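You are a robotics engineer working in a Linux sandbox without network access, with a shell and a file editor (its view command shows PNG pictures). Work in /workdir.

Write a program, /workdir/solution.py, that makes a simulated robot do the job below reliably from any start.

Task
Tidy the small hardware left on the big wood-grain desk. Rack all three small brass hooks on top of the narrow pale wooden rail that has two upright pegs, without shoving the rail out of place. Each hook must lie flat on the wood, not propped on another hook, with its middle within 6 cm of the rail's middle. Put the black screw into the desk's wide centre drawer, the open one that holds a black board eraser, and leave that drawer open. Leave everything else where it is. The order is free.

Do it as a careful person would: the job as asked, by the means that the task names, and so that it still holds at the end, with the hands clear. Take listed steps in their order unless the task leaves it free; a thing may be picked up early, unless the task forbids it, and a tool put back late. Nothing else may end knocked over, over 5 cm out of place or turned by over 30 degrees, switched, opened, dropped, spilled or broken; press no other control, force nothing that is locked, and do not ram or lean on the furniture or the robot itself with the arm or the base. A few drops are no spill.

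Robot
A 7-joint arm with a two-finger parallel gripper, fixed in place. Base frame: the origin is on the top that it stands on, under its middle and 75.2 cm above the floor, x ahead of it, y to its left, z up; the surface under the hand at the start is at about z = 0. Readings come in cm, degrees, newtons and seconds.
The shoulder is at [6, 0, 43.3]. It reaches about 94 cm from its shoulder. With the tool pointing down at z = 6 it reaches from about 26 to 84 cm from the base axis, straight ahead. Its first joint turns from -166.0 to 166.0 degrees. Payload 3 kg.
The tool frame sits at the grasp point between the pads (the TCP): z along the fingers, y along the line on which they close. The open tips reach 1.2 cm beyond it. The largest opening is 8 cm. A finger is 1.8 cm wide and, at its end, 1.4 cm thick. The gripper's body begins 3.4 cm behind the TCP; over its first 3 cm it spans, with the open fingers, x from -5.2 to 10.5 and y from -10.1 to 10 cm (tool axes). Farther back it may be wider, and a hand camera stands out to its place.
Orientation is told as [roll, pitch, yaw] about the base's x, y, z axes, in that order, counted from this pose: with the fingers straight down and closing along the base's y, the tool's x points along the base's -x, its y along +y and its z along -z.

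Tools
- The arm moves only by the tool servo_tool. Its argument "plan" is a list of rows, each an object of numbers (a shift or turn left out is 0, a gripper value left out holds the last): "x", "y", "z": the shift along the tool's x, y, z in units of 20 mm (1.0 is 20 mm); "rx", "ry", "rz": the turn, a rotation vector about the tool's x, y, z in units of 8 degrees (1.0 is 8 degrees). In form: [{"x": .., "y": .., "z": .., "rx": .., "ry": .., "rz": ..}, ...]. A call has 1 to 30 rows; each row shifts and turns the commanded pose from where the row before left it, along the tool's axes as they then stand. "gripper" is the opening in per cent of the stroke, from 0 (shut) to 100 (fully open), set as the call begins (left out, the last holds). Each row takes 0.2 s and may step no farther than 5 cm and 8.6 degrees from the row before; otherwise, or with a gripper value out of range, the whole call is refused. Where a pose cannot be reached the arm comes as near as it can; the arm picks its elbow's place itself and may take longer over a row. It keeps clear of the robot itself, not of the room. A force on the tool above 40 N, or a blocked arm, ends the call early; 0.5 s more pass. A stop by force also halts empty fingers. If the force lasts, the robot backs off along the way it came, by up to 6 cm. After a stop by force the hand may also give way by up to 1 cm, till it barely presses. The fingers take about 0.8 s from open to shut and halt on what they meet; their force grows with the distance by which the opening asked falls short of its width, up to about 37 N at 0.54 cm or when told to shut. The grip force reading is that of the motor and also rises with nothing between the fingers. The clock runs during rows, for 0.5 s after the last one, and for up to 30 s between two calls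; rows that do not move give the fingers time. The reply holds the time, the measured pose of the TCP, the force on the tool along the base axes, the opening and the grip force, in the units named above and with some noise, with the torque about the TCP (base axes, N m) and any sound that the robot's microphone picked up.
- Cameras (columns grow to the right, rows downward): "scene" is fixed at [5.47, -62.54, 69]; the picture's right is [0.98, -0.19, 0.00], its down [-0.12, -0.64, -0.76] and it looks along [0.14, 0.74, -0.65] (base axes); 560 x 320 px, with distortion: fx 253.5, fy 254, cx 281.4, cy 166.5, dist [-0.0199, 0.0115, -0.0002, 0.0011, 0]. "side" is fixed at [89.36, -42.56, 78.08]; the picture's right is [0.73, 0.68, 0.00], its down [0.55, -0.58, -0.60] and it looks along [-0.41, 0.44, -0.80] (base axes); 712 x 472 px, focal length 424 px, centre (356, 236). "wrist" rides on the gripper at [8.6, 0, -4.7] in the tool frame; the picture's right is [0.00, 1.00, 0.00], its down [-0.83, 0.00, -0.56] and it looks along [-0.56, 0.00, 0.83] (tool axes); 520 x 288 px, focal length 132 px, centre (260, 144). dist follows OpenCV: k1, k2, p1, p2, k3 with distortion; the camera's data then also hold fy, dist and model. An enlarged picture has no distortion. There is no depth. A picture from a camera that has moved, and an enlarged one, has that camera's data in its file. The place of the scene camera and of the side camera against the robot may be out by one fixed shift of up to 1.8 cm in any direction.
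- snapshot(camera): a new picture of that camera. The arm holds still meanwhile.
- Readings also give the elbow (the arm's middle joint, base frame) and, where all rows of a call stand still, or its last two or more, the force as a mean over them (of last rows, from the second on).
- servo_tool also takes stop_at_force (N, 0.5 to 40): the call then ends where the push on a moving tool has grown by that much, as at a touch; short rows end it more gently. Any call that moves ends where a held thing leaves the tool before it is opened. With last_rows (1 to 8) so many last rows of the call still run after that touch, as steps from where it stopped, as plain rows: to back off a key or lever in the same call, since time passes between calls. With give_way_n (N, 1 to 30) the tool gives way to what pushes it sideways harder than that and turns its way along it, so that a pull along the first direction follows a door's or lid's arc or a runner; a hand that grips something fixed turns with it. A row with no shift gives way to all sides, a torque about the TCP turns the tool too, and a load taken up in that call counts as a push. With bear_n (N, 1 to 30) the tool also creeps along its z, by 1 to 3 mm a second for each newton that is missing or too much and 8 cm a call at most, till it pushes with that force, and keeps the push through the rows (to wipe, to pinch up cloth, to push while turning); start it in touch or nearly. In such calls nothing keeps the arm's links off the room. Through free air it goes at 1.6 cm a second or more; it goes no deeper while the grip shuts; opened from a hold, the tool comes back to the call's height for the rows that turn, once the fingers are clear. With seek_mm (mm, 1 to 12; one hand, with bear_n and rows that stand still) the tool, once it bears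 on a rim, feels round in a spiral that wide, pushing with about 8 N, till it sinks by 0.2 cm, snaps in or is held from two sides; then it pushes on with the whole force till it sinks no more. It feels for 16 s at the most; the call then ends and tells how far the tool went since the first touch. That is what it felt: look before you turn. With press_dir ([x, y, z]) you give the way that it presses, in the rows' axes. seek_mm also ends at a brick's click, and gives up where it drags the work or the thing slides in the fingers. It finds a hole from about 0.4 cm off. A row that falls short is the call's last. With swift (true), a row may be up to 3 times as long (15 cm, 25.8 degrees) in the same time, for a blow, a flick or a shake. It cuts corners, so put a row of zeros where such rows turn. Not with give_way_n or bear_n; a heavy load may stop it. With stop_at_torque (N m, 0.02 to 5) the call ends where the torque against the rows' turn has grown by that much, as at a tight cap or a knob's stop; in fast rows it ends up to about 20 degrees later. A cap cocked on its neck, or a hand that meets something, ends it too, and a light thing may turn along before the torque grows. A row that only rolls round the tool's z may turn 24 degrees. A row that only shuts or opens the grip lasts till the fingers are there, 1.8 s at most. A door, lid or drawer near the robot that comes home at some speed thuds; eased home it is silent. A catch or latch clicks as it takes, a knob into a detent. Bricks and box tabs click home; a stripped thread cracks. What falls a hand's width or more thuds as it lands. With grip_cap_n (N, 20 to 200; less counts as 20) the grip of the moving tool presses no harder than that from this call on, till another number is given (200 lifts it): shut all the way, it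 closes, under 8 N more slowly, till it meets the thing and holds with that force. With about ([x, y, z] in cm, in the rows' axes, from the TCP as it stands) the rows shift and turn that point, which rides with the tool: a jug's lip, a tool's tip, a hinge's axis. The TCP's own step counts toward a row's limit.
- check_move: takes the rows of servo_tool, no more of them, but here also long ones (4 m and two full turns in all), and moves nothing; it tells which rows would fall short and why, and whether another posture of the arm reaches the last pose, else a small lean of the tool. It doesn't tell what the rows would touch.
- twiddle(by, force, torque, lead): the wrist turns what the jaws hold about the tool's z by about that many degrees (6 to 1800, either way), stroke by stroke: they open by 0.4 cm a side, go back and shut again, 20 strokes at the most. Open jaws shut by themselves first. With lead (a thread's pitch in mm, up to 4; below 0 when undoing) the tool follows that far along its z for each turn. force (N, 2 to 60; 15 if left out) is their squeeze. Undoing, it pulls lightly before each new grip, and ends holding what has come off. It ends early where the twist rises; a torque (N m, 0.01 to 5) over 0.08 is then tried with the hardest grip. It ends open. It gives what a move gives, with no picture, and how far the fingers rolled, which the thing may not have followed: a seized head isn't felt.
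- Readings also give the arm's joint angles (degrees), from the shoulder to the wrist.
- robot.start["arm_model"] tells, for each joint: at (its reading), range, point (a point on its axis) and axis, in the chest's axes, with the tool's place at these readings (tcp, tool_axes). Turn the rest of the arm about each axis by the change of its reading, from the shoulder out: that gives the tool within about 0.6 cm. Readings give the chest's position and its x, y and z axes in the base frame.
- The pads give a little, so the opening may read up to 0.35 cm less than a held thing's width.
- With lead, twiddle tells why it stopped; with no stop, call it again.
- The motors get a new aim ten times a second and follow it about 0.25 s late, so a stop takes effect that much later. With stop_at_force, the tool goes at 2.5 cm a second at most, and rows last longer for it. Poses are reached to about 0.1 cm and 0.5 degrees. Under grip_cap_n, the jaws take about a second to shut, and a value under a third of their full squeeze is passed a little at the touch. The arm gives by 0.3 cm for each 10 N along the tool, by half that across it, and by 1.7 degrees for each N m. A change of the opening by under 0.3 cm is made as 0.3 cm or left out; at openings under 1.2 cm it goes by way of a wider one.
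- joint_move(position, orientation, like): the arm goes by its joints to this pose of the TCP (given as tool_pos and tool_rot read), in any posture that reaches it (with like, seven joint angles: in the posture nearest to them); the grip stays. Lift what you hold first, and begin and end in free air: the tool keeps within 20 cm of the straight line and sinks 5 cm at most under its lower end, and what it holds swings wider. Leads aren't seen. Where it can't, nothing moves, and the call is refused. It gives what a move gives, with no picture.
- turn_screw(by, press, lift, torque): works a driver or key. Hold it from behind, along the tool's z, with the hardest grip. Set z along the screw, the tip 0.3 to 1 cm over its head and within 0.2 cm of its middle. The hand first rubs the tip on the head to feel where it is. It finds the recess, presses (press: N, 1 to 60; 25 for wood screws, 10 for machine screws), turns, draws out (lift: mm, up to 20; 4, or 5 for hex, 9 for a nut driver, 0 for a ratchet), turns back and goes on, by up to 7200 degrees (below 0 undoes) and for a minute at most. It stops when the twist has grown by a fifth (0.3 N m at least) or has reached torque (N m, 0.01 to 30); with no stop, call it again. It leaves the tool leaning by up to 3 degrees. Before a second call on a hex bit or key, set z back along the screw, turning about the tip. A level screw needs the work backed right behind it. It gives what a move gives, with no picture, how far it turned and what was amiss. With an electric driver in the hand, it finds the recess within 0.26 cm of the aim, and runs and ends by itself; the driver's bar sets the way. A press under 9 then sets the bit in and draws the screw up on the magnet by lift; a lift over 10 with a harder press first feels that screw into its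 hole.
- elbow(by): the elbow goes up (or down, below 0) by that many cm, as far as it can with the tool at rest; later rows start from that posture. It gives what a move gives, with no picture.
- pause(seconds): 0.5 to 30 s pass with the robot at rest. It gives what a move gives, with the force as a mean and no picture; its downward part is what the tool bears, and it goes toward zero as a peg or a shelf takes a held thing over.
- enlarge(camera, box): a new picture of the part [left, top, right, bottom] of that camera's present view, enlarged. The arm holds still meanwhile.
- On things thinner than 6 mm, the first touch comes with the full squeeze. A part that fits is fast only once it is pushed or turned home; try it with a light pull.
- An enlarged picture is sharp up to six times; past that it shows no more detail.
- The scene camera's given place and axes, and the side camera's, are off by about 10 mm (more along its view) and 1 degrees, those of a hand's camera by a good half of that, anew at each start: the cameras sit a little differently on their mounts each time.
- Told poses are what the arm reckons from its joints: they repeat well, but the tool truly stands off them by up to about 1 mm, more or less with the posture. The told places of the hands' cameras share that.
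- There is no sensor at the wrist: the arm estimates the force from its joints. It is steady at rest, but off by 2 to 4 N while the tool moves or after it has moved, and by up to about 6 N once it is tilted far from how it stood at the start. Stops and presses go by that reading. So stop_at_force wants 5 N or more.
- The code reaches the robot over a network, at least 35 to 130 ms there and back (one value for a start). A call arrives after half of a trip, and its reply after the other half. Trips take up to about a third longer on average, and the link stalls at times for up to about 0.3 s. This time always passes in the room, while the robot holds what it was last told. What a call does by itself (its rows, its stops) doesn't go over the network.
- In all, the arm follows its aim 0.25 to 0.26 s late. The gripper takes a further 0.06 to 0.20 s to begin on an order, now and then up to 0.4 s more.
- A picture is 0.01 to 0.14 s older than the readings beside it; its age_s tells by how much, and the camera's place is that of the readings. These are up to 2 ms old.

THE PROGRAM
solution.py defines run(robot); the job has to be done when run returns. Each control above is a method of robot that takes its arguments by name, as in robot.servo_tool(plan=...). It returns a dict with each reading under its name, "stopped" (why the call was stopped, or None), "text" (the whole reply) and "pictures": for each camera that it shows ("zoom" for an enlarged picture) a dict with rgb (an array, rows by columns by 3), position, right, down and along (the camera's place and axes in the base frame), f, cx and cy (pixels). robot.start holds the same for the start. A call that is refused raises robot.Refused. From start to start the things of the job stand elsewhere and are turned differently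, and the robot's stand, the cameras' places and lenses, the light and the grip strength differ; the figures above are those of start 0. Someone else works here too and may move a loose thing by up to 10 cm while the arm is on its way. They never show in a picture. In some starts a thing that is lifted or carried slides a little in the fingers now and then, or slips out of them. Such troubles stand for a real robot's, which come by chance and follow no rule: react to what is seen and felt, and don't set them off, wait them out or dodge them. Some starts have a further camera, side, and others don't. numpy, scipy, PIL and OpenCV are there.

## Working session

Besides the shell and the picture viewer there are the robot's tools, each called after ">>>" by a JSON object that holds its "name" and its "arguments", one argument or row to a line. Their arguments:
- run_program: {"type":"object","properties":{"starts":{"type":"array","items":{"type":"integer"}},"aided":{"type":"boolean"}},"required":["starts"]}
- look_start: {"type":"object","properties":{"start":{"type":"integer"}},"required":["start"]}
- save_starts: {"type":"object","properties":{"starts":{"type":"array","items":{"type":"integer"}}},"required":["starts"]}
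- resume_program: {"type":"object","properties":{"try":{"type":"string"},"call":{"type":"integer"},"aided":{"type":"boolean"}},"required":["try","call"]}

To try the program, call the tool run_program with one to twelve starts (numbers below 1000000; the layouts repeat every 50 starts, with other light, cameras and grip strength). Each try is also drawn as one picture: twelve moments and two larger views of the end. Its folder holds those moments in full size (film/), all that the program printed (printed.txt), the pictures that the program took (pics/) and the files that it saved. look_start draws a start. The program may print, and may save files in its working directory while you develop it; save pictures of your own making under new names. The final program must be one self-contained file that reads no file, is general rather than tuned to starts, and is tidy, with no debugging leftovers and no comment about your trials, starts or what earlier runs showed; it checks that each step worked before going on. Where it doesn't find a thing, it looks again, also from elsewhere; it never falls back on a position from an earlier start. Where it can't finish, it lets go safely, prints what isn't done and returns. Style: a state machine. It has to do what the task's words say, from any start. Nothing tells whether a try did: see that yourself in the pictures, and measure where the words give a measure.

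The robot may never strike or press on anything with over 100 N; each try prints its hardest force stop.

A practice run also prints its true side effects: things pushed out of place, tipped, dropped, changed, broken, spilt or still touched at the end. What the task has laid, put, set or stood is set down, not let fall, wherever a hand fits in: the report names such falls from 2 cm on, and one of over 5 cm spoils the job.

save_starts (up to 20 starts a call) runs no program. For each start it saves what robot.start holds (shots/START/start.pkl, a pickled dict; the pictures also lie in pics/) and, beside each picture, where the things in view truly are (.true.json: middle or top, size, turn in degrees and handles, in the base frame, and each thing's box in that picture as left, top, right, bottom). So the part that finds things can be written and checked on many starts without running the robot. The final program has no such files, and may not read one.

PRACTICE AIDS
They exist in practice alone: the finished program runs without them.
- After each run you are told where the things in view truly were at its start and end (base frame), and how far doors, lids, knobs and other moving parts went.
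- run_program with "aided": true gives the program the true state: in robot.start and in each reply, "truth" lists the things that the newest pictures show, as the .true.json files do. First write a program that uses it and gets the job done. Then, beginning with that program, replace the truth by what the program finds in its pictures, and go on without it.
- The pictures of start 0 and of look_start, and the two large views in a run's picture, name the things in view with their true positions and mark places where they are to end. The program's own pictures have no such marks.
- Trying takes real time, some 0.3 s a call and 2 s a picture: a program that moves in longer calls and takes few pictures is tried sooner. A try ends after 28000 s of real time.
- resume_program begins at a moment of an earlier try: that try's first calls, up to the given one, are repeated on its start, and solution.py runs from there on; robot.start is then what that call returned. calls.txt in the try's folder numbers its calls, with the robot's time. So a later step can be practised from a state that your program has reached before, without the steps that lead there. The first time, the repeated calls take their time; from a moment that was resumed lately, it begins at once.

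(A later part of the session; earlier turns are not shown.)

>>> {"name": "run_program", "arguments": {
  "starts": [0,1,2,3,5,7,10,12,14,17,30,33],
  "aided": true
}}

```text
start 0: the program ran to its end; ended at 73 s after 39 calls; force stops 0; side effects: none; picture: runs/005_start0/film.png
truly, at the start (base frame, cm): cup hook middle [41.3, 1.8, 0.2], turned 161.0 degrees; dowel rail middle [55.7, 10.2, 1.5], turned 103.0 degrees; cup hook middle [43.5, 9.3, 0.2], turned 141.0 degrees; cup hook middle [50.5, 41.6, 0.2], turned 11.0 degrees; cabinet screw middle [35.1, 12.6, 0.5], turned -72.0 degrees; center drawer top [65.0, 0.0, -8.7], turned 90.0 degrees; right rail dowel middle [53.9, 18.0, 3.6], slid to 0.0 (shut 0.0, open 1.2); left rail dowel middle [57.5, 2.4, 3.6], slid to 0.0 (shut 0.0, open 1.2); AAA battery middle [38.0, -8.9, 0.5], turned 90.0 degrees; center drawer middle [62.7, 0.0, -8.2], slid to 24.0 (shut 0.0, open 30.0); board eraser middle [67.0, -14.0, -7.2], turned 98.0 degrees
truly, at the end (base frame, cm): cup hook middle [41.3, 1.8, 0.2], turned 161.0 degrees; dowel rail middle [55.7, 10.2, 1.5], turned 103.0 degrees; cup hook middle [43.5, 9.3, 0.2], turned 141.0 degrees; cup hook middle [50.5, 41.6, 0.2], turned 11.0 degrees; cabinet screw middle [35.1, 12.6, 0.5], turned -72.0 degrees; center drawer top [65.0, 0.0, -8.7], turned 90.0 degrees; right rail dowel middle [53.9, 18.0, 3.6], slid to 0.0 (shut 0.0, open 1.2); AAA battery middle [38.0, -8.9, 0.5], turned 90.0 degrees; left rail dowel middle [57.5, 2.4, 3.6], slid to 0.0 (shut 0.0, open 1.2); center drawer middle [62.7, 0.0, -8.2], slid to 24.0 (shut 0.0, open 30.0)
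truly, parts that move: right rail dowel slides from 0 (shut) to 12 (open) mm: 0 at the start, 0 to 0 on the way, 0 at the end; left rail dowel slides from 0 (shut) to 12 (open) mm: 0 at the start, 0 to 0 on the way, 0 at the end; center drawer slides from 0 (shut) to 300 (open) mm: 240 at the start, 240 to 240 on the way, 240 at the end; right top drawer slides from 0 (shut) to 380 (open) mm: 98 at the start, 98 to 98 on the way, 98 at the end; right middle drawer slides from 0 (shut) to 380 (open) mm: 165 at the start, 165 to 165 on the way, 165 at the end
  -17.  -24.  125.   -7.   71. -174.] sim 3.3 real 4.5
over 1.7
go [ 15.3 -39.5  45.2 -76.7  -3.4  14.6] err [ 0.  -0.1  0.3  0.  -0.2 -0. ] q [-45. -19. -28. 130.  -8.  82.   7.] sim 8.8 real 14.4
tile [178.  16.] [342. 147.] 1.0
go [ 46.7  -0.3  45.2  -0.4 -15.    0.1] err [-0.   0.  -0.1 -0.   0.   0. ] q [ -8. -16.   7. 131.   2.  80.  -2.] sim 3.2 real 4.7
tile [182.  23.] [338. 146.] 1.6
go [ 15.8  39.3  45.2  76.   -3.6 -14.6] err [-0.   0.  -0.   0.1  0.  -0. ] q [ 29. -23.  42. 131.  13.  82. -12.] sim 3.2 real 4.6
tile [179.  21.] [344. 147.] 1.0
go [  7.7  69.1  45.2  88.6  -0.4 -15. ] err [ 0.1 -0.  -0.1 -0.1  0.2 -0. ] q [ 67.  48.  45.  51. -29. 105.  12.] sim 2.5 real 3.0
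tile [190.  53.] [329. 153.] 1.6
go [ 47.5  55.3  45.2  53.1  -9.  -12. ] err [-0.1 -0.  -0.1 -0.1 -0.1 -0.1] q [ 36.  46.  35.  51. -22. 104.   9.] sim 3.4 real 4.6
tile [175.  47.] [316. 172.] 1.0
go [ 65.9  -0.9  45.2  -0.9 -15.    0.2] err [ 0.1  0.   0.  -0.  -0.1  0.1] q [-15.  19.  17.  88.  -5.  88.   3.] sim 3.6 real 5.3
tile [203.  82.] [324. 106.] 1.4
go [ 47.3 -55.4  45.2 -53.3  -9.   12. ] err [ 0.1  0.   0.2  0.  -0.2 -0.4] q [-50.  42.  -6.  51.   3. 102.  -1.] sim 3.2 real 4.4
tile [204.  48.] [350. 171.] 0.9
go [  7.8 -69.1  45.2 -88.5  -0.4  15. ] err [ 0.1 -0.2 -0.1  0.   0.2  0.1] q [-79.  44. -19.  50.  12. 103.  -5.] sim 3.5 real 4.7
tile [191.  56.] [329. 155.] 1.2
go [ 76.1   0.   28.2   0.  -15.   -0. ] err [-0.1  0.2  0.1 -0.   0.   0.1] q [-12.  48.  19.  68. -13.  81.   6.] sim 5.2 real 6.2
drawer 1.6
go [ 63.2  11.9  20.9 373.   -9.7  -2.2] err [-0.  -0.1 -0.   0.   0.1 -0.1] q [-12.  31.  25. 111. -17.  51.  10.] sim 1.8 real 2.4
rail 0.8
go [ 49.6  14.8  20.9 142.9   8.   -6. ] err [-0.  -0.   0.1  0.3 -0.1 -0.2] q [-30.  14.  45. 145. -46.  25. -87.] sim 4.1 real 5.2
rail 1.3
go [ 41.3   1.8  12.  341.    0.   -0. ] err [-0.   0.1 -0.1 -0.3  0.   0.4] q [-10.  19.   5. 160. -32.   2.  46.] sim 4.8 real 6.0
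cup hook [186.  79.] [331. 165.] 0.7
go [ 43.5   9.3  12.  141.   -0.    0. ] err [ 0.  -0.  -0.1  0.3 -0.2 -0.1] q [-34.  27.  35. 150. -64.  17. -81.] sim 4.8 real 6.3
cup hook [188.  79.] [332. 164.] 1.2
go [50.5 41.6 12.  11.   0.   0. ] err [ 0.1  0.   0.1 -0.2 -0.   0.2] q [ 21.  42.  21. 111. -28.  32.  50.] sim 4.9 real 6.6
cup hook [187.  78.] [332. 163.] 0.8
go [ 35.1  12.6  12.  108.   -0.    0. ] err [-0.  -0.   0.1 -0.1  0.3 -0. ] q [-13.  19.  20. 160. -73.   7. -30.] sim 3.8 real 4.5
cabinet screw [189.  79.] [332. 164.] 1.4

start 1: the program ran to its end; ended at 76 s after 37 calls; force stops 0; side effects: none; picture: runs/005_start1/film.png
truly, at the start (base frame, cm): cup hook middle [50.3, 12.6, 0.2], turned -23.0 degrees; dowel rail middle [32.0, 27.6, 1.5], turned 101.0 degrees; cup hook middle [44.0, 42.1, 0.2], turned -95.0 degrees; cup hook middle [38.2, 60.3, 0.2], turned -175.0 degrees; cabinet screw middle [27.0, 62.8, 0.5], turned -89.0 degrees; center drawer top [60.0, 35.0, -8.7], turned 90.0 degrees; right rail dowel middle [30.5, 35.5, 3.6], slid to 0.0 (shut 0.0, open 1.2); left rail dowel middle [33.5, 19.7, 3.6], slid to 0.0 (shut 0.0, open 1.2)
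truly, at the end (base frame, cm): cup hook middle [50.3, 12.6, 0.2], turned -23.0 degrees; dowel rail middle [32.0, 27.6, 1.5], turned 101.0 degrees; cup hook middle [44.0, 42.1, 0.2], turned -95.0 degrees; cup hook middle [38.2, 60.3, 0.2], turned -175.0 degrees; cabinet screw middle [27.0, 62.8, 0.5], turned -89.0 degrees; center drawer top [60.0, 35.0, -8.7], turned 90.0 degrees; right rail dowel middle [30.5, 35.5, 3.6], slid to 0.0 (shut 0.0, open 1.2); right top drawer middle [41.2, 88.5, -10.3], slid to 9.8 (shut 0.0, open 38.0); left rail dowel middle [33.5, 19.7, 3.6], slid to 0.0 (shut 0.0, open 1.2)
truly, parts that move: right rail dowel slides from 0 (shut) to 12 (open) mm: 0 at the start, 0 to 0 on the way, 0 at the end; left rail dowel slides from 0 (shut) to 12 (open) mm: 0 at the start, 0 to 0 on the way, 0 at the end; center drawer slides from 0 (shut) to 300 (open) mm: 240 at the start, 240 to 240 on the way, 240 at the end; left top drawer slides from 0 (shut) to 380 (open) mm: 78 at the start, 78 to 78 on the way, 78 at the end; right top drawer slides from 0 (shut) to 380 (open) mm: 98 at the start, 98 to 98 on the way, 98 at the end
81.2  0.   0. ] err [-0.1 -0.  -0.   0.1  0.1 -0.1] q [ 85. -13.  -4. 123.  -1.  70.   1.] sim 3.2 real 5.1
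over 1.7
go [ 13.4  48.1  50.  171.2  -0.    0. ] err [-0.  -0.  -0.  -0.2  0.1 -0. ] q [ 94. -13. -12. 123.  -3.  70. -87.] sim 3.2 real 4.2
over 1.1
go [ 13.4  48.1  50.  261.2  -0.   -0. ] err [-0.  -0.   0.   0.1 -0.1 -0.3] q [ 106.  -14.  -23.  122.   -6.   71. -176.] sim 3.2 real 4.2
over 1.9
go [ 15.8 -38.9  45.2 -75.8  -3.7  14.5] err [ 0.1  0.1 -0.4 -0.   0.   0.2] q [-28. -24. -43. 132. -14.  82.  13.] sim 20.9 real 30.6
tile [177.  20.] [341. 148.] 0.8
go [ 46.3   0.   45.2   0.  -15.   -0. ] err [ 0.   0.1 -0.  -0.1 -0.2  0.1] q [  9. -17.  -8. 131.  -2.  81.   2.] sim 3.1 real 4.1
tile [179.  30.] [340. 143.] 0.8
go [ 15.5  39.6  45.2  76.5  -3.5 -14.6] err [-0.2 -0.2 -0.1  0.2  0.1 -0.3] q [ 47. -18.  27. 131.   7.  81.  -7.] sim 3.0 real 3.9
tile [177.  20.] [341. 149.] 1.2
go [  5.7  69.1  45.2  90.2   0.1 -15. ] err [ 0.1  0.1  0.1 -0.1 -0.1 -0. ] q [ 73.  46.  33.  50. -21. 104.   8.] sim 2.3 real 2.9
tile [182.  51.] [334. 168.] 0.8
go [ 44.9  57.1  45.2  55.7  -8.4 -12.4] err [0.  0.  0.1 0.1 0.  0.1] q [ 44.  43.  22.  51. -13. 102.   5.] sim 2.7 real 3.6
tile [170.  40.] [307. 171.] 1.1
go [ 52.1 -45.   45.2 -44.3 -10.7  10.5] err [-0.   0.1 -0.1  0.2  0.2  0.1] q [-27.  29. -24.  75.  10.  93.  -6.] sim 5.3 real 6.4
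tile [202.  71.] [317. 131.] 1.2
go [ 69.6  34.1  28.2   0.  -15.   -0. ] err [ 0.1 -0.1 -0.1 -0.4  0.   0.2] q [23. 51.  6. 61.  2. 81. 27.] sim 4.6 real 5.4
drawer 0.9
go [ 39.5  29.1  20.9 371.   -9.8  -1.9] err [ 0.  -0.2  0.   0.2  0.1 -0.2] q [ 29.  10.  10. 142.   4.  36.  24.] sim 2.2 real 2.7
rail 1.2
go [ 25.6  31.7  20.9 147.2   8.4  -5.4] err [ 0.  -0.   0.   0.2 -0.2  0.3] q [ 34.  -0.  24. 160. -26.  23. -65.] sim 4.2 real 5.4
rail 0.8
go [ 50.3  12.6  12.  -23.    0.   -0. ] err [ 0.  -0.1  0.1 -0.1  0.  -0.2] q [ 17.  25.  -1. 142.   1.  13.  38.] sim 5.2 real 6.3
cup hook [189.  78.] [333. 163.] 1.2
go [44.  42.1 12.  85.   0.   0. ] err [-0.   0.1 -0.   0.1 -0.1 -0.1] q [ 26.  38.  20. 120. -27.  27. -18.] sim 3.6 real 4.3
cup hook [187.  78.] [332. 164.] 0.7
go [  38.2   60.3   12.  -175.    -0.    -0. ] err [-0.   0.  -0.   0.1  0.3  0. ] q [ 31.  58.  37.  90. -44.  47. -99.] sim 3.4 real 4.1
cup hook [188.  79.] [332. 164.] 1.2
go [27.  62.8 12.  91.  -0.   0. ] err [ 0.1 -0.   0.1 -0.3 -0.2  0.2] q [ 51.  49.  22.  98. -27.  38.  -3.] sim 3.4 real 4.0
cabinet screw [188.  78.] [332. 164.] 0.7

start 2: the program ran to its end; ended at 63 s after 35 calls; force stops 0; side effects: none; picture: runs/005_start2/film.png
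truly, at the start (base frame, cm): cup hook middle [40.3, 1.5, 0.2], turned 3.0 degrees; dowel rail middle [24.0, 40.1, 1.5], turned 93.0 degrees; cup hook middle [41.4, 27.6, 0.2], turned -41.0 degrees; cup hook middle [52.6, 18.6, 0.2], turned 72.0 degrees; cabinet screw middle [58.3, 57.3, 0.5], turned -99.0 degrees; center drawer top [53.0, 3.5, -8.7], turned 45.0 degrees; center drawer middle [51.4, 5.2, -8.2], slid to 24.0 (shut 0.0, open 30.0); board eraser middle [44.5, -7.8, -7.2], turned 53.0 degrees; AAA battery middle [26.4, 15.1, 0.5], turned 45.0 degrees
truly, at the end (base frame, cm): cup hook middle [40.3, 1.5, 0.2], turned 3.0 degrees; dowel rail middle [24.0, 40.1, 1.5], turned 93.0 degrees; cup hook middle [41.4, 27.6, 0.2], turned -41.0 degrees; cup hook middle [52.6, 18.6, 0.2], turned 72.0 degrees; cabinet screw middle [58.3, 57.3, 0.5], turned -99.0 degrees; right top drawer middle [77.6, 54.6, -10.3], slid to 9.8 (shut 0.0, open 38.0); right rail dowel middle [23.6, 48.1, 3.6], slid to 0.0 (shut 0.0, open 1.2); left rail dowel middle [24.3, 32.1, 3.6], slid to 0.0 (shut 0.0, open 1.2)
truly, parts that move: center drawer slides from 0 (shut) to 300 (open) mm: 240 at the start, 240 to 240 on the way, 240 at the end; left rail dowel slides from 0 (shut) to 12 (open) mm: 0 at the start, 0 to 0 on the way, 0 at the end; right rail dowel slides from 0 (shut) to 12 (open) mm: 0 at the start, 0 to 0 on the way, 0 at the end; right top drawer slides from 0 (shut) to 380 (open) mm: 98 at the start, 98 to 98 on the way, 98 at the end
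.1 -0.1 -0.   0.2 -0.2  0.2] q [  8. -14.  -6. 124.  -1.  70.   1.] sim 3.3 real 4.3
over 1.6
go [54.   1.5 50.  91.8 -0.   0. ] err [ 0.  -0.   0.  -0.2  0.1 -0.2] q [ 17. -15. -14. 124.  -4.  70. -87.] sim 3.4 real 4.3
over 1.3
go [ 54.    1.5  50.  181.8  -0.   -0. ] err [ 0.  -0.  -0.   0.2  0.  -0.2] q [  26.  -15.  -22.  124.   -6.   70. -175.] sim 3.3 real 4.3
over 1.5
go [  3.7 -39.   45.2 -93.4   0.9  15. ] err [-0.2  0.2 -0.1 -0.4  0.1  0.3] q [-64. -21. -27. 133.  -8.  81.   8.] sim 9.0 real 13.1
tile [216.  18.] [322. 149.] 1.0
go [ 43.9   9.4  45.2  14.  -14.6  -3.6] err [-0.2  0.2 -0.1  0.2 -0.1 -0.4] q [-11. -21.  23. 133.   6.  81.  -6.] sim 4.8 real 6.1
tile [197.  24.] [308. 150.] 1.5
go [ 15.8  39.2  45.2  76.   -3.6 -14.6] err [-0.1 -0.1  0.  -0.2  0.2  0.4] q [ 19. -28.  50. 131.  18.  83. -17.] sim 2.9 real 3.9
tile [179.  20.] [341. 146.] 0.9
go [ 16.2  68.3  45.2  81.5  -2.2 -14.8] err [ 0.   0.1 -0.2 -0.  -0.2 -0.3] q [ 58.  50.  49.  49. -32. 107.  12.] sim 2.4 real 3.0
tile [214.  39.] [349. 171.] 1.3
go [ 53.3  50.4  45.2  46.8 -10.3 -10.9] err [ 0.   0.1  0.1 -0.   0.3  0.2] q [ 27.  47.  40.  51. -26. 104.  10.] sim 2.7 real 3.4
tile [184.  55.] [339. 170.] 0.8
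go [ 67.6  22.9  45.2  20.4 -14.1  -5.2] err [ 0.1  0.  -0.   0.2 -0.   0.1] q [ -5.  36.  38.  68. -19.  97.  10.] sim 2.5 real 3.2
tile [244.  76.] [270. 128.] 1.2
go [ 50.8   5.7  28.2 135.   10.6 -10.6] err [-0.1 -0.   0.1 -0.1  0.1 -0.2] q [ -38.   -6.   48.  152.  -18.   25. -109.] sim 4.2 real 5.2
drawer 1.0
go [ 16.4  39.7  20.9 183.   10.    0.5] err [-0.  -0.   0.1  0.2 -0.2 -0.1] q [ -31.  -10.  112.  156.    0.   18. -102.] sim 3.3 real 4.0
rail 1.3
go [29.5 45.4 20.9 43.6 -7.2 -6.9] err [-0.  -0.   0.1 -0.1 -0.   0.2] q [-57. -40. 117. 125.  48.  56. -14.] sim 4.5 real 5.4
rail 0.8
go [40.3  1.5 12.   3.   0.   0. ] err [-0.  -0.1  0.   0.   0.1  0.2] q [-100.  -40.  122.  154.   87.   33.  -60.] sim 3.0 real 3.7
cup hook [188.  79.] [332. 164.] 1.2
go [ 41.4  27.6  12.  139.   -0.    0. ] err [ 0.   0.1 -0.1  0.  -0.2 -0.1] q [ -87.  -38.  135.  138.   65.   29. -146.] sim 4.5 real 5.4
cup hook [187.  78.] [333. 164.] 0.8
go [52.6 18.6 12.  72.   0.   0. ] err [ 0.  -0.   0.   0.   0.2 -0.4] q [-98. -50. 126. 128.  70.  40. -95.] sim 2.8 real 3.2
cup hook [189.  80.] [332. 164.] 1.2
go [55.9 54.7 12.  81.   0.   0. ] err [-0.1  0.1  0.2  0.1 -0.1  0.2] q [-101.  -73.  131.   70.   56.   61.  -57.] sim 2.6 real 3.0
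cabinet screw [179. 103.] [309. 175.] 0.8

start 3: the program ran to its end; ended at 90 s after 42 calls; force stops 0; side effects: none; picture: runs/005_start3/film.png
truly, at the start (base frame, cm): cup hook middle [63.4, 54.0, 0.2], turned -96.0 degrees; dowel rail middle [55.4, 30.6, 1.5], turned 101.0 degrees; cup hook middle [54.9, 52.0, 0.2], turned 69.0 degrees; cup hook middle [32.7, 44.1, 0.2], turned -112.0 degrees; cabinet screw middle [51.3, 15.6, 0.5], turned -159.0 degrees; center drawer top [21.2, 49.5, -8.7], turned -135.0 degrees; center drawer middle [22.8, 47.8, -8.2], slid to 24.0 (shut 0.0, open 30.0)
truly, at the end (base frame, cm): cup hook middle [63.4, 54.0, 0.2], turned -96.0 degrees; dowel rail middle [55.4, 30.6, 1.5], turned 101.0 degrees; cup hook middle [54.9, 52.0, 0.2], turned 69.0 degrees; cup hook middle [32.7, 44.1, 0.2], turned -112.0 degrees; cabinet screw middle [51.3, 15.6, 0.5], turned -159.0 degrees; center drawer top [21.2, 49.5, -8.7], turned -135.0 degrees; left rail dowel middle [56.9, 22.7, 3.6], slid to 0.0 (shut 0.0, open 1.2); right rail dowel middle [53.9, 38.4, 3.6], slid to 0.0 (shut 0.0, open 1.2)
truly, parts that move: center drawer slides from 0 (shut) to 300 (open) mm: 240 at the start, 240 to 240 on the way, 240 at the end; right rail dowel slides from 0 (shut) to 12 (open) mm: 0 at the start, 0 to 0 on the way, 0 at the end; left rail dowel slides from 0 (shut) to 12 (open) mm: 0 at the start, 0 to 0 on the way, 0 at the end; left top drawer slides from 0 (shut) to 380 (open) mm: 78 at the start, 78 to 78 on the way, 78 at the end
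0.1  0.   0.2 -0.3 -0.2] q [107. -31. -18. 137.  -9.  73. -82.] sim 3.3 real 4.7
over 1.2
go [  8.8  39.4  50.  265.9  -0.   -0. ] err [ 0.  -0.   0.  -0.1  0.1  0.4] q [ 126.  -36.  -33.  137.  -20.   75. -162.] sim 3.3 real 4.5
over 1.3
go [ 17.3 -38.2  45.2 -73.5  -4.3  14.4] err [-0.1 -0.   0.2 -0.  -0.  -0.2] q [-14. -31. -52. 131. -20.  85.  20.] sim 22.0 real 34.9
tile [188.  19.] [337. 148.] 1.0
go [ 46.6  -0.1  45.2  -0.1 -15.    0. ] err [ 0.1 -0.1  0.1  0.  -0.1 -0.1] q [ 23. -17. -21. 130.  -5.  81.   5.] sim 3.8 real 5.6
tile [182.  23.] [341. 148.] 1.2
go [ 25.2  34.1  45.2  60.6  -7.4 -13.1] err [ 0.2  0.1  0.1 -0.3 -0.1  0.2] q [ 52. -19.   8. 133.   2.  81.  -2.] sim 3.4 real 5.1
tile [213.  18.] [312. 150.] 1.0
go [ 57.1  46.5  45.2  42.3 -11.1 -10.1] err [-0.1  0.2  0.   0.5  0.4 -0.1] q [ 43.  42.  -1.  52.   0. 102.  -1.] sim 2.7 real 4.0
tile [191.  57.] [327. 169.] 1.6
go [ 74.6   8.3  45.2   6.9 -14.9  -1.8] err [-0.2 -0.1 -0.1 -0.2 -0.1  0.2] q [ 13.  42. -12.  53.   7. 102.  -3.] sim 2.8 real 4.0
tile [173.  49.] [319. 172.] 0.9
go [ 47.5 -44.6  45.2 -47.1 -10.2  11. ] err [-0.   0.   0.1 -0.   0.   0. ] q [-17.  24. -37.  86.  12.  90.  -8.] sim 3.5 real 5.3
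tile [199.  82.] [324. 109.] 1.2
go [ 19.8 -63.7  45.2 -77.8  -3.2  14.7] err [-0.1  0.  -0.  -0.1  0.1 -0.2] q [-47.  37. -46.  71.  23.  97. -13.] sim 2.5 real 3.4
tile [229.  75.] [285. 124.] 0.9
go [  13.4   57.3   28.2 -225.    10.6  -10.6] err [-0.2  0.1  0.2  0.   0.1 -0.1] q [ 70.  22.  17. 112. -20.  60. -36.] sim 20.8 real 34.6
drawer 1.4
go [ 62.9  32.1  20.9 371.   -9.8  -1.9] err [ 0.   0.  -0.1 -0.  -0.2  0.3] q [ 38.  40. -11.  94.  12.  58.  10.] sim 4.0 real 6.0
rail 1.8
go [ 49.3  35.2  20.9 143.3   8.   -6. ] err [-0.   0.   0.   0.3  0.  -0.1] q [ 34.  22.   6. 126. -23.  32. -84.] sim 4.3 real 6.2
rail 1.0
go [59.9 50.7 12.  84.   0.   0. ] err [ 0.  -0.  -0.  -0.2  0.1  0.1] q [ 42.  59.   1.  74.  -1.  47. -40.] sim 2.5 real 3.5
cup hook [173. 109.] [300. 179.] 1.3
go [54.9 52.  12.  69.   0.   0. ] err [ 0.1  0.  -0.  -0.1 -0.   0.2] q [ 48.  54.  -1.  83.   1.  43. -23.] sim 1.4 real 2.1
cup hook [188.  78.] [333. 163.] 0.7
go [32.7 44.1 12.  68.   0.   0. ] err [-0.  -0.1  0.1  0.   0.2 -0.1] q [ 60.  30.  -1. 132.   2.  18. -10.] sim 1.9 real 2.6
cup hook [189.  79.] [332. 164.] 0.8
go [51.3 15.6 12.  21.   0.   0. ] err [ 0.1  0.  -0.   0.4 -0.4 -0.1] q [ 31.  27. -10. 138.  16.  16. -14.] sim 2.5 real 3.6
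cabinet screw [188.  78.] [333. 164.] 1.2

start 5: the program ran to its end; ended at 84 s after 40 calls; force stops 0; side effects: none; picture: runs/005_start5/film.png
truly, at the start (base frame, cm): cup hook middle [53.7, 14.2, 0.2], turned 126.0 degrees; dowel rail middle [39.1, 28.8, 1.5], turned 48.0 degrees; cup hook middle [44.5, 46.2, 0.2], turned 71.0 degrees; cup hook middle [53.3, 61.1, 0.2], turned 3.0 degrees; cabinet screw middle [31.3, 56.0, 0.5], turned -14.0 degrees; center drawer top [65.0, 30.0, -8.7], turned 90.0 degrees; left rail dowel middle [33.8, 22.8, 3.6], slid to 0.0 (shut 0.0, open 1.2); right rail dowel middle [44.4, 34.8, 3.6], slid to 0.0 (shut 0.0, open 1.2)
truly, at the end (base frame, cm): cup hook middle [53.7, 14.2, 0.2], turned 126.0 degrees; dowel rail middle [39.1, 28.8, 1.5], turned 48.0 degrees; cup hook middle [44.5, 46.2, 0.2], turned 71.0 degrees; cup hook middle [53.3, 61.1, 0.2], turned 3.0 degrees; cabinet screw middle [31.3, 56.0, 0.5], turned -14.0 degrees; center drawer top [65.0, 30.0, -8.7], turned 90.0 degrees; right rail dowel middle [44.4, 34.8, 3.6], slid to 0.0 (shut 0.0, open 1.2); left rail dowel middle [33.8, 22.8, 3.6], slid to 0.0 (shut 0.0, open 1.2); right top drawer middle [46.2, 83.5, -10.3], slid to 9.8 (shut 0.0, open 38.0)
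truly, parts that move: left rail dowel slides from 0 (shut) to 12 (open) mm: 0 at the start, 0 to 0 on the way, 0 at the end; right rail dowel slides from 0 (shut) to 12 (open) mm: 0 at the start, 0 to 0 on the way, 0 at the end; center drawer slides from 0 (shut) to 300 (open) mm: 240 at the start, 240 to 240 on the way, 240 at the end; left top drawer slides from 0 (shut) to 380 (open) mm: 78 at the start, 78 to 78 on the way, 78 at the end; right top drawer slides from 0 (shut) to 380 (open) mm: 98 at the start, 98 to 98 on the way, 98 at the end
 -23.  -32.  128.  -13.   72. -169.] sim 3.4 real 4.8
over 1.5
go [ 15.3 -39.5  45.2 -76.7  -3.4  14.6] err [-0.1  0.   0.1  0.  -0.  -0. ] q [-21. -27. -50. 130. -17.  84.  16.] sim 19.6 real 26.9
tile [177.  16.] [342. 147.] 1.3
go [ 46.7  -0.3  45.2  -0.4 -15.    0.1] err [ 0.1 -0.1 -0.1  0.2 -0.1 -0. ] q [ 16. -16. -16. 130.  -4.  81.   3.] sim 4.0 real 4.9
tile [183.  24.] [338. 146.] 0.8
go [ 15.8  39.3  45.2  76.   -3.6 -14.6] err [ 0.2  0.1 -0.  -0.3 -0.2 -0.2] q [ 53. -17.  21. 130.   5.  81.  -5.] sim 3.9 real 4.6
tile [179.  21.] [345. 147.] 1.3
go [  7.7  69.1  45.2  88.6  -0.4 -15. ] err [-0.1  0.  -0.1 -0.2  0.2  0.1] q [ 74.  44.  28.  52. -17. 103.   7.] sim 2.4 real 2.9
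tile [190.  52.] [329. 171.] 0.8
go [ 47.3  55.4  45.2  53.2  -9.  -12. ] err [ 0.1  0.2 -0.1  0.2 -0.2 -0.2] q [ 45.  44.  16.  50. -10. 103.   4.] sim 2.9 real 3.5
tile [175.  46.] [319. 172.] 1.3
go [ 65.9  -0.9  45.2  -0.9 -15.    0.2] err [-0.1  0.  -0.1 -0.   0.1  0.3] q [  7.  18. -10.  89.   3.  88.  -2.] sim 3.6 real 4.1
tile [203.  82.] [323. 106.] 0.9
go [ 53.4 -47.2  45.2 -44.9 -10.6  10.6] err [ 0.  -0.   0.1  0.2 -0.  -0. ] q [-28.  37. -26.  63.  14.  98.  -7.] sim 3.1 real 3.6
tile [193.  66.] [324. 142.] 1.3
go [  3.5 -59.3  45.2 -92.4   0.6  15. ] err [-0.   0.2  0.  -0.2  0.  -0. ] q [-52.  24. -50.  90.  16.  89. -11.] sim 3.2 real 3.8
tile [206.  87.] [318. 107.] 0.8
go [ 72.7  28.4  28.2   0.  -15.   -0. ] err [-0.1  0.1 -0.1  0.1 -0.1 -0.2] q [20. 52.  4. 58.  2. 84. 22.] sim 6.0 real 7.0
drawer 1.3
go [ 33.4  33.9  20.9 138.    7.4  -6.7] err [ 0.   0.  -0.1 -0.1  0.3  0.3] q [ 24.   9.  26. 148. -31.  28. -60.] sim 4.7 real 5.6
rail 0.9
go [ 46.7  28.5  20.9  -2.1 -10.    0.4] err [-0.   0.  -0.  -0.1 -0.3  0. ] q [ 22.  17.  11. 132.   4.  40.  32.] sim 4.5 real 4.9
rail 1.3
go [ 53.7  14.2  12.  126.   -0.    0. ] err [ 0.  -0.   0.   0.2  0.1 -0.3] q [ -5.  30.  18. 134. -28.  19. -89.] sim 4.7 real 5.4
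cup hook [188.  80.] [332. 164.] 0.9
go [44.5 46.2 12.  71.   0.   0. ] err [ 0.1  0.   0.  -0.2  0.2 -0.1] q [ 39.  39.  10. 113. -14.  29. -11.] sim 3.3 real 4.0
cup hook [189.  78.] [333. 163.] 1.2
go [ 51.3  58.5  12.  183.   -0.   -0. ] err [-0.  -0.   0.1  0.1 -0.2  0.3] q [  31.   64.   30.   72.  -35.   52. -115.] sim 3.8 real 4.4
cup hook [160.  56.] [316. 153.] 0.7
go [ 31.3  56.   12.  166.   -0.    0. ] err [-0.  -0.   0.  -0.1  0.2 -0.1] q [ 37.  46.  29. 109. -37.  35. -77.] sim 2.0 real 2.3
cabinet screw [187.  79.] [331. 164.] 1.2

start 7: the program ran to its end; ended at 65 s after 33 calls; force stops 0; side effects: none; picture: runs/005_start7/film.png
truly, at the start (base frame, cm): cup hook middle [83.5, -10.0, 0.2], turned -2.0 degrees; dowel rail middle [54.5, -29.7, 1.5], turned -172.0 degrees; cup hook middle [28.8, -22.2, 0.2], turned 92.0 degrees; cabinet screw middle [36.0, 7.7, 0.5], turned -47.0 degrees; center drawer top [55.0, 25.0, -8.7], turned 180.0 degrees; right rail dowel middle [46.6, -30.8, 3.6], slid to 0.0 (shut 0.0, open 1.2)
truly, at the end (base frame, cm): cup hook middle [83.5, -10.0, 0.2], turned -2.0 degrees; dowel rail middle [54.5, -29.7, 1.5], turned -172.0 degrees; cup hook middle [28.8, -22.2, 0.2], turned 92.0 degrees; cabinet screw middle [36.0, 7.7, 0.5], turned -47.0 degrees; center drawer top [55.0, 25.0, -8.7], turned 180.0 degrees; center drawer middle [55.0, 22.6, -8.2], slid to 24.0 (shut 0.0, open 30.0); right rail dowel middle [46.6, -30.8, 3.6], slid to 0.0 (shut 0.0, open 1.2); right top drawer middle [1.5, 6.2, -10.3], slid to 9.8 (shut 0.0, open 38.0); board eraser middle [69.0, 27.0, -7.2], turned -172.0 degrees
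truly, parts that move: right rail dowel slides from 0 (shut) to 12 (open) mm: 0 at the start, 0 to 0 on the way, 0 at the end; left rail dowel slides from 0 (shut) to 12 (open) mm: 0 at the start, 0 to 0 on the way, 0 at the end; center drawer slides from 0 (shut) to 300 (open) mm: 240 at the start, 240 to 240 on the way, 240 at the end; left top drawer slides from 0 (shut) to 380 (open) mm: 78 at the start, 78 to 78 on the way, 78 at the end; right top drawer slides from 0 (shut) to 380 (open) mm: 98 at the start, 98 to 98 on the way, 98 at the end
5  -28.2   50.  -130.1   -0.    -0. ] err [ 0.  -0.  -0.   0.  -0.  -0.4] q [-51. -22.  10. 131.   4.  70.  87.] sim 4.2 real 6.2
over 1.3
go [ 39.5 -28.2  50.  -40.1   0.   -0. ] err [ 0.   0.  -0.1  0.1  0.   0.4] q [-38. -22.  -2. 131.  -0.  71.   0.] sim 3.2 real 4.6
over 1.5
go [ 39.5 -28.2  50.   49.9   0.    0. ] err [ 0.   0.   0.   0.  -0.2  0.1] q [-26. -22. -13. 131.  -5.  71. -86.] sim 3.2 real 4.4
over 1.6
go [ 39.5 -28.2  50.  139.9  -0.    0. ] err [ 0.1  0.1  0.  -0.1 -0.1 -0.2] q [ -10.  -24.  -26.  131.  -11.   72. -170.] sim 3.2 real 4.3
over 1.6
go [ 15.8 -39.3  45.2 -76.   -3.6  14.6] err [-0.  -0.  -0.1  0.  -0.   0.1] q [-58. -17. -17. 131.  -4.  81.   4.] sim 6.2 real 9.6
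tile [176.  21.] [342. 147.] 1.8
go [ 46.3  -1.9  45.2  -2.7 -15.    0.7] err [0.1 0.1 0.1 0.  0.5 0.1] q [-22. -18.  17. 131.   4.  80.  -4.] sim 3.2 real 5.0
tile [188.  21.] [323. 146.] 1.1
go [ 21.2  36.   45.2  67.2  -5.8 -13.8] err [-0.  -0.   0.1  0.1 -0.2 -0.1] q [ 13. -29.  48. 132.  18.  84. -18.] sim 2.9 real 3.6
tile [217.  26.] [311.  90.] 1.4
go [ 75.   -3.5  45.2  -2.9 -15.    0.8] err [ 0.  -0.2  0.  -0.2  0.2  0.1] q [-14.  43.  21.  52. -12. 102.   5.] sim 3.9 real 5.5
tile [187.  47.] [330. 170.] 0.8
go [ 60.2 -42.9  45.2 -38.4 -11.8   9.3] err [-0.1 -0.   0.1 -0.   0.1 -0.1] q [-43.  42.   8.  52.  -5. 102.   2.] sim 2.6 real 3.7
tile [176.  48.] [316. 171.] 1.6
go [  3.  -60.2  45.2 -92.9   0.7  15. ] err [ 0.1 -0.1  0.3 -0.1 -0.5  0.1] q [-81.  19. -14.  87.   4.  89.  -2.] sim 3.4 real 5.0
tile [201.  80.] [327. 110.] 0.9
go [ 55.   36.1  28.2  90.   -0.  -15. ] err [-0.1  0.1 -0.1  0.1  0.1  0.1] q [  3.  32.  42. 104. -36.  67. -29.] sim 8.6 real 12.3
drawer 1.2
go [ 53.4 -22.1  20.9  98.    1.4  -9.9] err [ 0.1 -0.   0.3 -0.  -0.1 -0.2] q [-52.  19.  26. 134. -37.  28. -93.] sim 3.5 real 5.0
rail 1.2
go [ 60.5 -34.5  20.9 -38.5  -7.8   6.2] err [ 0.   0.  -0.  -0.2 -0.1  0. ] q [-38.  38.   7.  96.  -4.  57.   8.] sim 4.3 real 5.1
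rail 0.8
go [79.4 -9.5 12.  -2.   0.  -0. ] err [-0.1  0.1  0.1  0.3  0.2 -0. ] q [-16.  59.  12.  74. -14.  48.   1.] sim 2.2 real 2.9
cup hook [194. 113.] [319. 181.] 1.3
go [ 28.8 -22.2  12.  272.    0.   -0. ] err [-0.   0.   0.  -0.1  0.2 -0.1] q [-44.  16.   2. 167.   8.  -3.  38.] sim 3.9 real 5.3
cup hook [187.  79.] [332. 164.] 0.7
go [ 36.    7.7  12.  133.   -0.    0. ] err [-0.  -0.   0.   0.1 -0.5  0.2] q [-13.  18.  11. 162. -66.   4. -69.] sim 6.7 real 8.1
cabinet screw [187.  78.] [332. 163.] 1.1

start 10: the program ran to its end; ended at 75 s after 38 calls; force stops 0; side effects: none; picture: runs/005_start10/film.png
truly, at the start (base frame, cm): cup hook middle [28.9, 10.9, 0.2], turned -180.0 degrees; dowel rail middle [21.7, 27.9, 1.5], turned 64.0 degrees; cup hook middle [33.3, 34.5, 0.2], turned -36.0 degrees; cup hook middle [37.7, 58.9, 0.2], turned 62.0 degrees; cabinet screw middle [43.2, 68.6, 0.5], turned 65.0 degrees; center drawer top [60.0, 15.0, -8.7], turned 90.0 degrees; right rail dowel middle [25.2, 35.1, 3.6], slid to 0.0 (shut 0.0, open 1.2); left rail dowel middle [18.2, 20.7, 3.6], slid to 0.0 (shut 0.0, open 1.2)
truly, at the end (base frame, cm): cup hook middle [28.9, 10.9, 0.2], turned -180.0 degrees; dowel rail middle [21.7, 27.9, 1.5], turned 64.0 degrees; cup hook middle [33.3, 34.5, 0.2], turned -36.0 degrees; cup hook middle [37.7, 58.9, 0.2], turned 62.0 degrees; cabinet screw middle [43.2, 68.6, 0.5], turned 65.0 degrees; center drawer top [60.0, 15.0, -8.7], turned 90.0 degrees; right top drawer middle [41.2, 68.5, -10.3], slid to 9.8 (shut 0.0, open 38.0); right rail dowel middle [25.2, 35.1, 3.6], slid to 0.0 (shut 0.0, open 1.2); right middle drawer middle [47.8, 68.5, -28.2], slid to 16.5 (shut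 0.0, open 38.0)
truly, parts that move: right rail dowel slides from 0 (shut) to 12 (open) mm: 0 at the start, 0 to 0 on the way, 0 at the end; left rail dowel slides from 0 (shut) to 12 (open) mm: 0 at the start, 0 to 0 on the way, 0 at the end; center drawer slides from 0 (shut) to 300 (open) mm: 240 at the start, 240 to 240 on the way, 240 at the end; right top drawer slides from 0 (shut) to 380 (open) mm: 98 at the start, 98 to 98 on the way, 98 at the end; right middle drawer slides from 0 (shut) to 380 (open) mm: 165 at the start, 165 to 165 on the way, 165 at the end
. ] err [-0.   0.   0.  -0.1  0.2  0. ] q [ 75. -11.  -8. 121.  -2.  70. -88.] sim 3.3 real 4.7
over 0.9
go [ 26.3  45.6  50.  245.9  -0.   -0. ] err [-0.   0.   0.   0.2  0.2  0.1] q [  83.  -11.  -16.  121.   -4.   70. -177.] sim 3.3 real 4.8
over 1.4
go [ 15.4 -39.6  45.2 -76.6  -3.5  14.6] err [-0.1 -0.   0.3 -0.  -0.4 -0.1] q [-35. -21. -37. 130. -11.  82.  10.] sim 15.2 real 23.4
tile [181.  15.] [345. 147.] 0.9
go [ 46.4  -0.   45.2  -0.  -15.    0. ] err [ 0.  -0.1  0.1  0.   0.  -0.1] q [  2. -16.  -2. 131.  -1.  81.   0.] sim 3.8 real 5.3
tile [182.  17.] [343. 142.] 1.3
go [ 15.   39.3  45.2  77.1  -3.4 -14.6] err [ 0.2  0.1 -0.1 -0.2 -0.1  0.1] q [ 40. -20.  34. 131.  10.  81.  -9.] sim 3.8 real 6.2
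tile [182.  21.] [340. 147.] 0.9
go [  5.8  69.1  45.2  90.1   0.  -15. ] err [-0.1  0.  -0.2 -0.1  0.3 -0.1] q [ 71.  47.  39.  51. -25. 104.  10.] sim 2.4 real 3.6
tile [183.  55.] [335. 171.] 1.4
go [ 45.   57.   45.2  55.6  -8.5 -12.4] err [ 0.   0.  -0.1 -0.  -0.3 -0.2] q [ 42.  45.  27.  50. -17. 104.   7.] sim 2.6 real 4.2
tile [173.  45.] [308. 172.] 1.0
go [ 47.4 -55.3  45.2 -53.2  -9.   12. ] err [ 0.3  0.1 -0.4  0.2  0.3  0.2] q [-42.  43. -20.  52.  12. 102.  -5.] sim 6.1 real 9.8
tile [206.  50.] [337. 156.] 1.3
go [  3.6 -67.3  45.2 -92.    0.5  15. ] err [-0.  -0.1  0.2 -0.2 -0.1  0.2] q [-72.  40. -34.  60.  18. 100.  -9.] sim 2.9 real 4.3
tile [192.  62.] [334. 125.] 0.9
go [ 71.1  15.   28.2   0.  -15.   -0. ] err [-0.2  0.1 -0.3  0.1  0.  -0.1] q [ 5. 39. 10. 82. -3. 74. 14.] sim 5.5 real 7.7
drawer 2.0
go [ 14.8  31.3  20.9 154.    9.   -4.4] err [ 0.  -0.1 -0.1  0.1  0.   0. ] q [ 31. -10.  48. 168.  -6.  21. -69.] sim 5.7 real 9.7
rail 1.8
go [29.2 29.3 20.9 10.6 -9.8 -1.8] err [-0.1  0.  -0.  -0.1  0.1 -0.4] q [ 11.   2.  39. 156.  10.  31.  31.] sim 4.5 real 7.1
rail 0.9
go [33.1 12.9 12.   0.   0.   0. ] err [ 0.   0.1 -0.1  0.1 -0.3  0.4] q [ 21.  16.  -7. 167. -43.  -4.  57.] sim 1.7 real 2.6
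cup hook [153.  32.] [323. 143.] 1.5
go [ 33.3  34.5  12.  144.   -0.    0. ] err [ 0.1 -0.1  0.  -0.1  0.3 -0.3] q [  5.  32.  37. 141. -58.  22. -50.] sim 4.7 real 7.1
cup hook [188.  80.] [331. 165.] 0.8
go [37.7 58.9 12.  62.   0.   0. ] err [-0.1  0.1  0.   0.2 -0.2  0.2] q [ 38.  52.  26.  95. -32.  41.  18.] sim 3.2 real 4.8
cup hook [187.  78.] [331. 163.] 1.3
go [41.3 65.1 12.  65.   0.   0. ] err [ 0.1 -0.   0.  -0.3  0.1 -0. ] q [ 43.  63.  26.  72. -30.  51.  11.] sim 1.3 real 1.8
cabinet screw [196. 112.] [322. 180.] 0.9

start 12: the program ran to its end; ended at 58 s after 33 calls; force stops 0; side effects: none; picture: runs/005_start12/film.png
truly, at the start (base frame, cm): cup hook middle [45.8, 13.1, 0.2], turned -27.0 degrees; dowel rail middle [24.7, 34.8, 1.5], turned 94.0 degrees; cup hook middle [39.3, 28.9, 0.2], turned -48.0 degrees; cup hook middle [17.4, 52.5, 0.2], turned 97.0 degrees; cabinet screw middle [24.5, 58.6, 0.5], turned -40.0 degrees; center drawer top [60.0, 55.0, -8.7], turned 90.0 degrees; left rail dowel middle [25.3, 26.8, 3.6], slid to 0.0 (shut 0.0, open 1.2); right rail dowel middle [24.1, 42.8, 3.6], slid to 0.0 (shut 0.0, open 1.2); AAA battery middle [33.0, 13.8, 0.5], turned 90.0 degrees; board eraser middle [62.0, 41.0, -7.2], turned 98.0 degrees
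truly, at the end (base frame, cm): cup hook middle [45.8, 13.1, 0.2], turned -27.0 degrees; dowel rail middle [24.7, 34.8, 1.5], turned 94.0 degrees; cup hook middle [39.3, 28.9, 0.2], turned -48.0 degrees; cup hook middle [17.4, 52.5, 0.2], turned 97.0 degrees; cabinet screw middle [24.5, 58.6, 0.5], turned -40.0 degrees; center drawer top [60.0, 55.0, -8.7], turned 90.0 degrees; right rail dowel middle [24.1, 42.8, 3.6], slid to 0.0 (shut 0.0, open 1.2); left rail dowel middle [25.3, 26.8, 3.6], slid to 0.0 (shut 0.0, open 1.2); center drawer middle [57.6, 55.0, -8.2], slid to 24.0 (shut 0.0, open 30.0)
truly, parts that move: left rail dowel slides from 0 (shut) to 12 (open) mm: 0 at the start, 0 to 0 on the way, 0 at the end; right rail dowel slides from 0 (shut) to 12 (open) mm: 0 at the start, 0 to 0 on the way, 0 at the end; center drawer slides from 0 (shut) to 300 (open) mm: 240 at the start, 240 to 240 on the way, 240 at the end; left top drawer slides from 0 (shut) to 380 (open) mm: 78 at the start, 78 to 78 on the way, 78 at the end; left middle drawer slides from 0 (shut) to 380 (open) mm: 170 at the start, 170 to 170 on the way, 170 at the end
 [ 36.3  32.8  50.  -42.7   0.   -0. ] err [-0.  -0.   0.   0.   0.1  0.1] q [ 41. -20.   5. 130.   2.  70.  88.] sim 2.0 real 2.7
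over 1.8
go [36.3 32.8 50.  47.3  0.   0. ] err [ 0.1  0.  -0.  -0.1 -0.2 -0.2] q [ 54. -20.  -6. 129.  -2.  71.   2.] sim 3.2 real 4.8
over 2.9
go [ 36.3  32.8  50.  137.3  -0.    0. ] err [-0.1 -0.  -0.   0.1 -0.1 -0. ] q [ 69. -21. -19. 130.  -7.  71. -84.] sim 3.2 real 4.3
over 1.2
go [ 36.3  32.8  50.  227.3  -0.   -0. ] err [-0.1 -0.   0.  -0.1  0.1  0.1] q [  83.  -24.  -31.  130.  -13.   72. -169.] sim 3.3 real 4.5
over 1.4
go [ 20.7 -36.2  45.2 -67.8  -5.7  13.9] err [-0.1  0.1 -0.   0.1  0.3  0. ] q [-28. -24. -36. 133. -12.  82.  11.] sim 10.2 real 15.9
tile [196.  23.] [316. 120.] 1.0
go [ 46.4   0.2  45.2   0.3 -15.   -0.1] err [ 0.1 -0.  -0.2 -0.2 -0.3 -0.1] q [  6. -16.  -6. 131.  -1.  81.   2.] sim 3.0 real 4.3
tile [183.  18.] [339. 143.] 1.4
go [ 15.4  39.6  45.2  76.6  -3.5 -14.6] err [-0.1 -0.1  0.   0.2  0.1  0.1] q [ 43. -19.  31. 131.   8.  81.  -8.] sim 3.1 real 4.3
tile [176.  14.] [340. 147.] 0.9
go [  5.7  69.1  45.2  90.3   0.1 -15. ] err [ 0.2  0.   0.  -0.3 -0.2 -0.2] q [ 72.  46.  36.  50. -23. 105.   9.] sim 2.3 real 3.1
tile [183.  59.] [335. 167.] 1.4
go [ 44.9  57.1  45.2  55.8  -8.4 -12.4] err [ 0.   0.1  0.  -0.1  0.1  0.2] q [ 43.  44.  25.  51. -15. 102.   6.] sim 2.8 real 4.0
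tile [174.  46.] [308. 171.] 0.8
go [ 61.   45.4  28.2   0.  -15.   -0. ] err [ 0.   0.1 -0.1  0.3 -0.3  0.1] q [28. 48. 15. 68. -2. 77. 39.] sim 2.2 real 3.2
drawer 2.0
go [ 17.1  34.3  20.9 184.   10.    0.7] err [-0.   0.  -0.1 -0.2  0.3 -0.3] q [ 22.  -3.  50. 164. -26.  16. -86.] sim 6.1 real 7.7
rail 1.3
go [30.3 40.1 20.9 43.4 -7.3 -6.9] err [ 0.   0.  -0.   0.1 -0.1  0.1] q [ 24.  17.  33. 136. -10.  40.  22.] sim 4.4 real 5.5
rail 0.9
go [ 45.8  13.1  12.  153.   -0.    0. ] err [-0.   0.  -0.  -0.  -0.   0.4] q [ -17.   26.   26.  146.  -48.   14. -100.] sim 4.7 real 5.6
cup hook [188.  78.] [333. 164.] 1.2
go [ 39.3  28.9  12.  132.   -0.    0. ] err [-0.1  0.  -0.1 -0.  -0.1 -0.2] q [  9.  27.  24. 143. -43.  16. -59.] sim 2.0 real 2.8
cup hook [187.  78.] [332. 164.] 0.8
go [17.4 52.5 12.  97.  -0.   0. ] err [-0.  -0.  -0.1  0.1 -0.1 -0.3] q [ 51.  35.  23. 126. -33.  25.   3.] sim 2.9 real 3.5
cup hook [188.  80.] [332. 165.] 0.9
go [ 24.5  58.6  12.  140.   -0.    0. ] err [ 0.1 -0.1  0.1 -0.1  0.1  0.2] q [ 42.  46.  31. 109. -39.  36. -43.] sim 2.2 real 3.0
cabinet screw [189.  79.] [332. 164.] 1.2

start 14: the program ran to its end; ended at 77 s after 35 calls; force stops 0; side effects: none; picture: runs/005_start14/film.png
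truly, at the start (base frame, cm): cup hook middle [46.0, -44.8, 0.2], turned -169.0 degrees; dowel rail middle [29.2, -45.6, 1.5], turned -74.0 degrees; cup hook middle [36.4, -36.4, 0.2], turned -45.0 degrees; cup hook middle [25.3, -22.4, 0.2], turned -104.0 degrees; cabinet screw middle [3.0, -30.3, 0.5], turned 104.0 degrees; center drawer top [53.0, -24.7, -8.7], turned 135.0 degrees; left rail dowel middle [27.0, -37.9, 3.6], slid to 0.0 (shut 0.0, open 1.2); right rail dowel middle [31.4, -53.3, 3.6], slid to 0.0 (shut 0.0, open 1.2); AAA battery middle [47.0, -56.9, 0.5], turned 135.0 degrees
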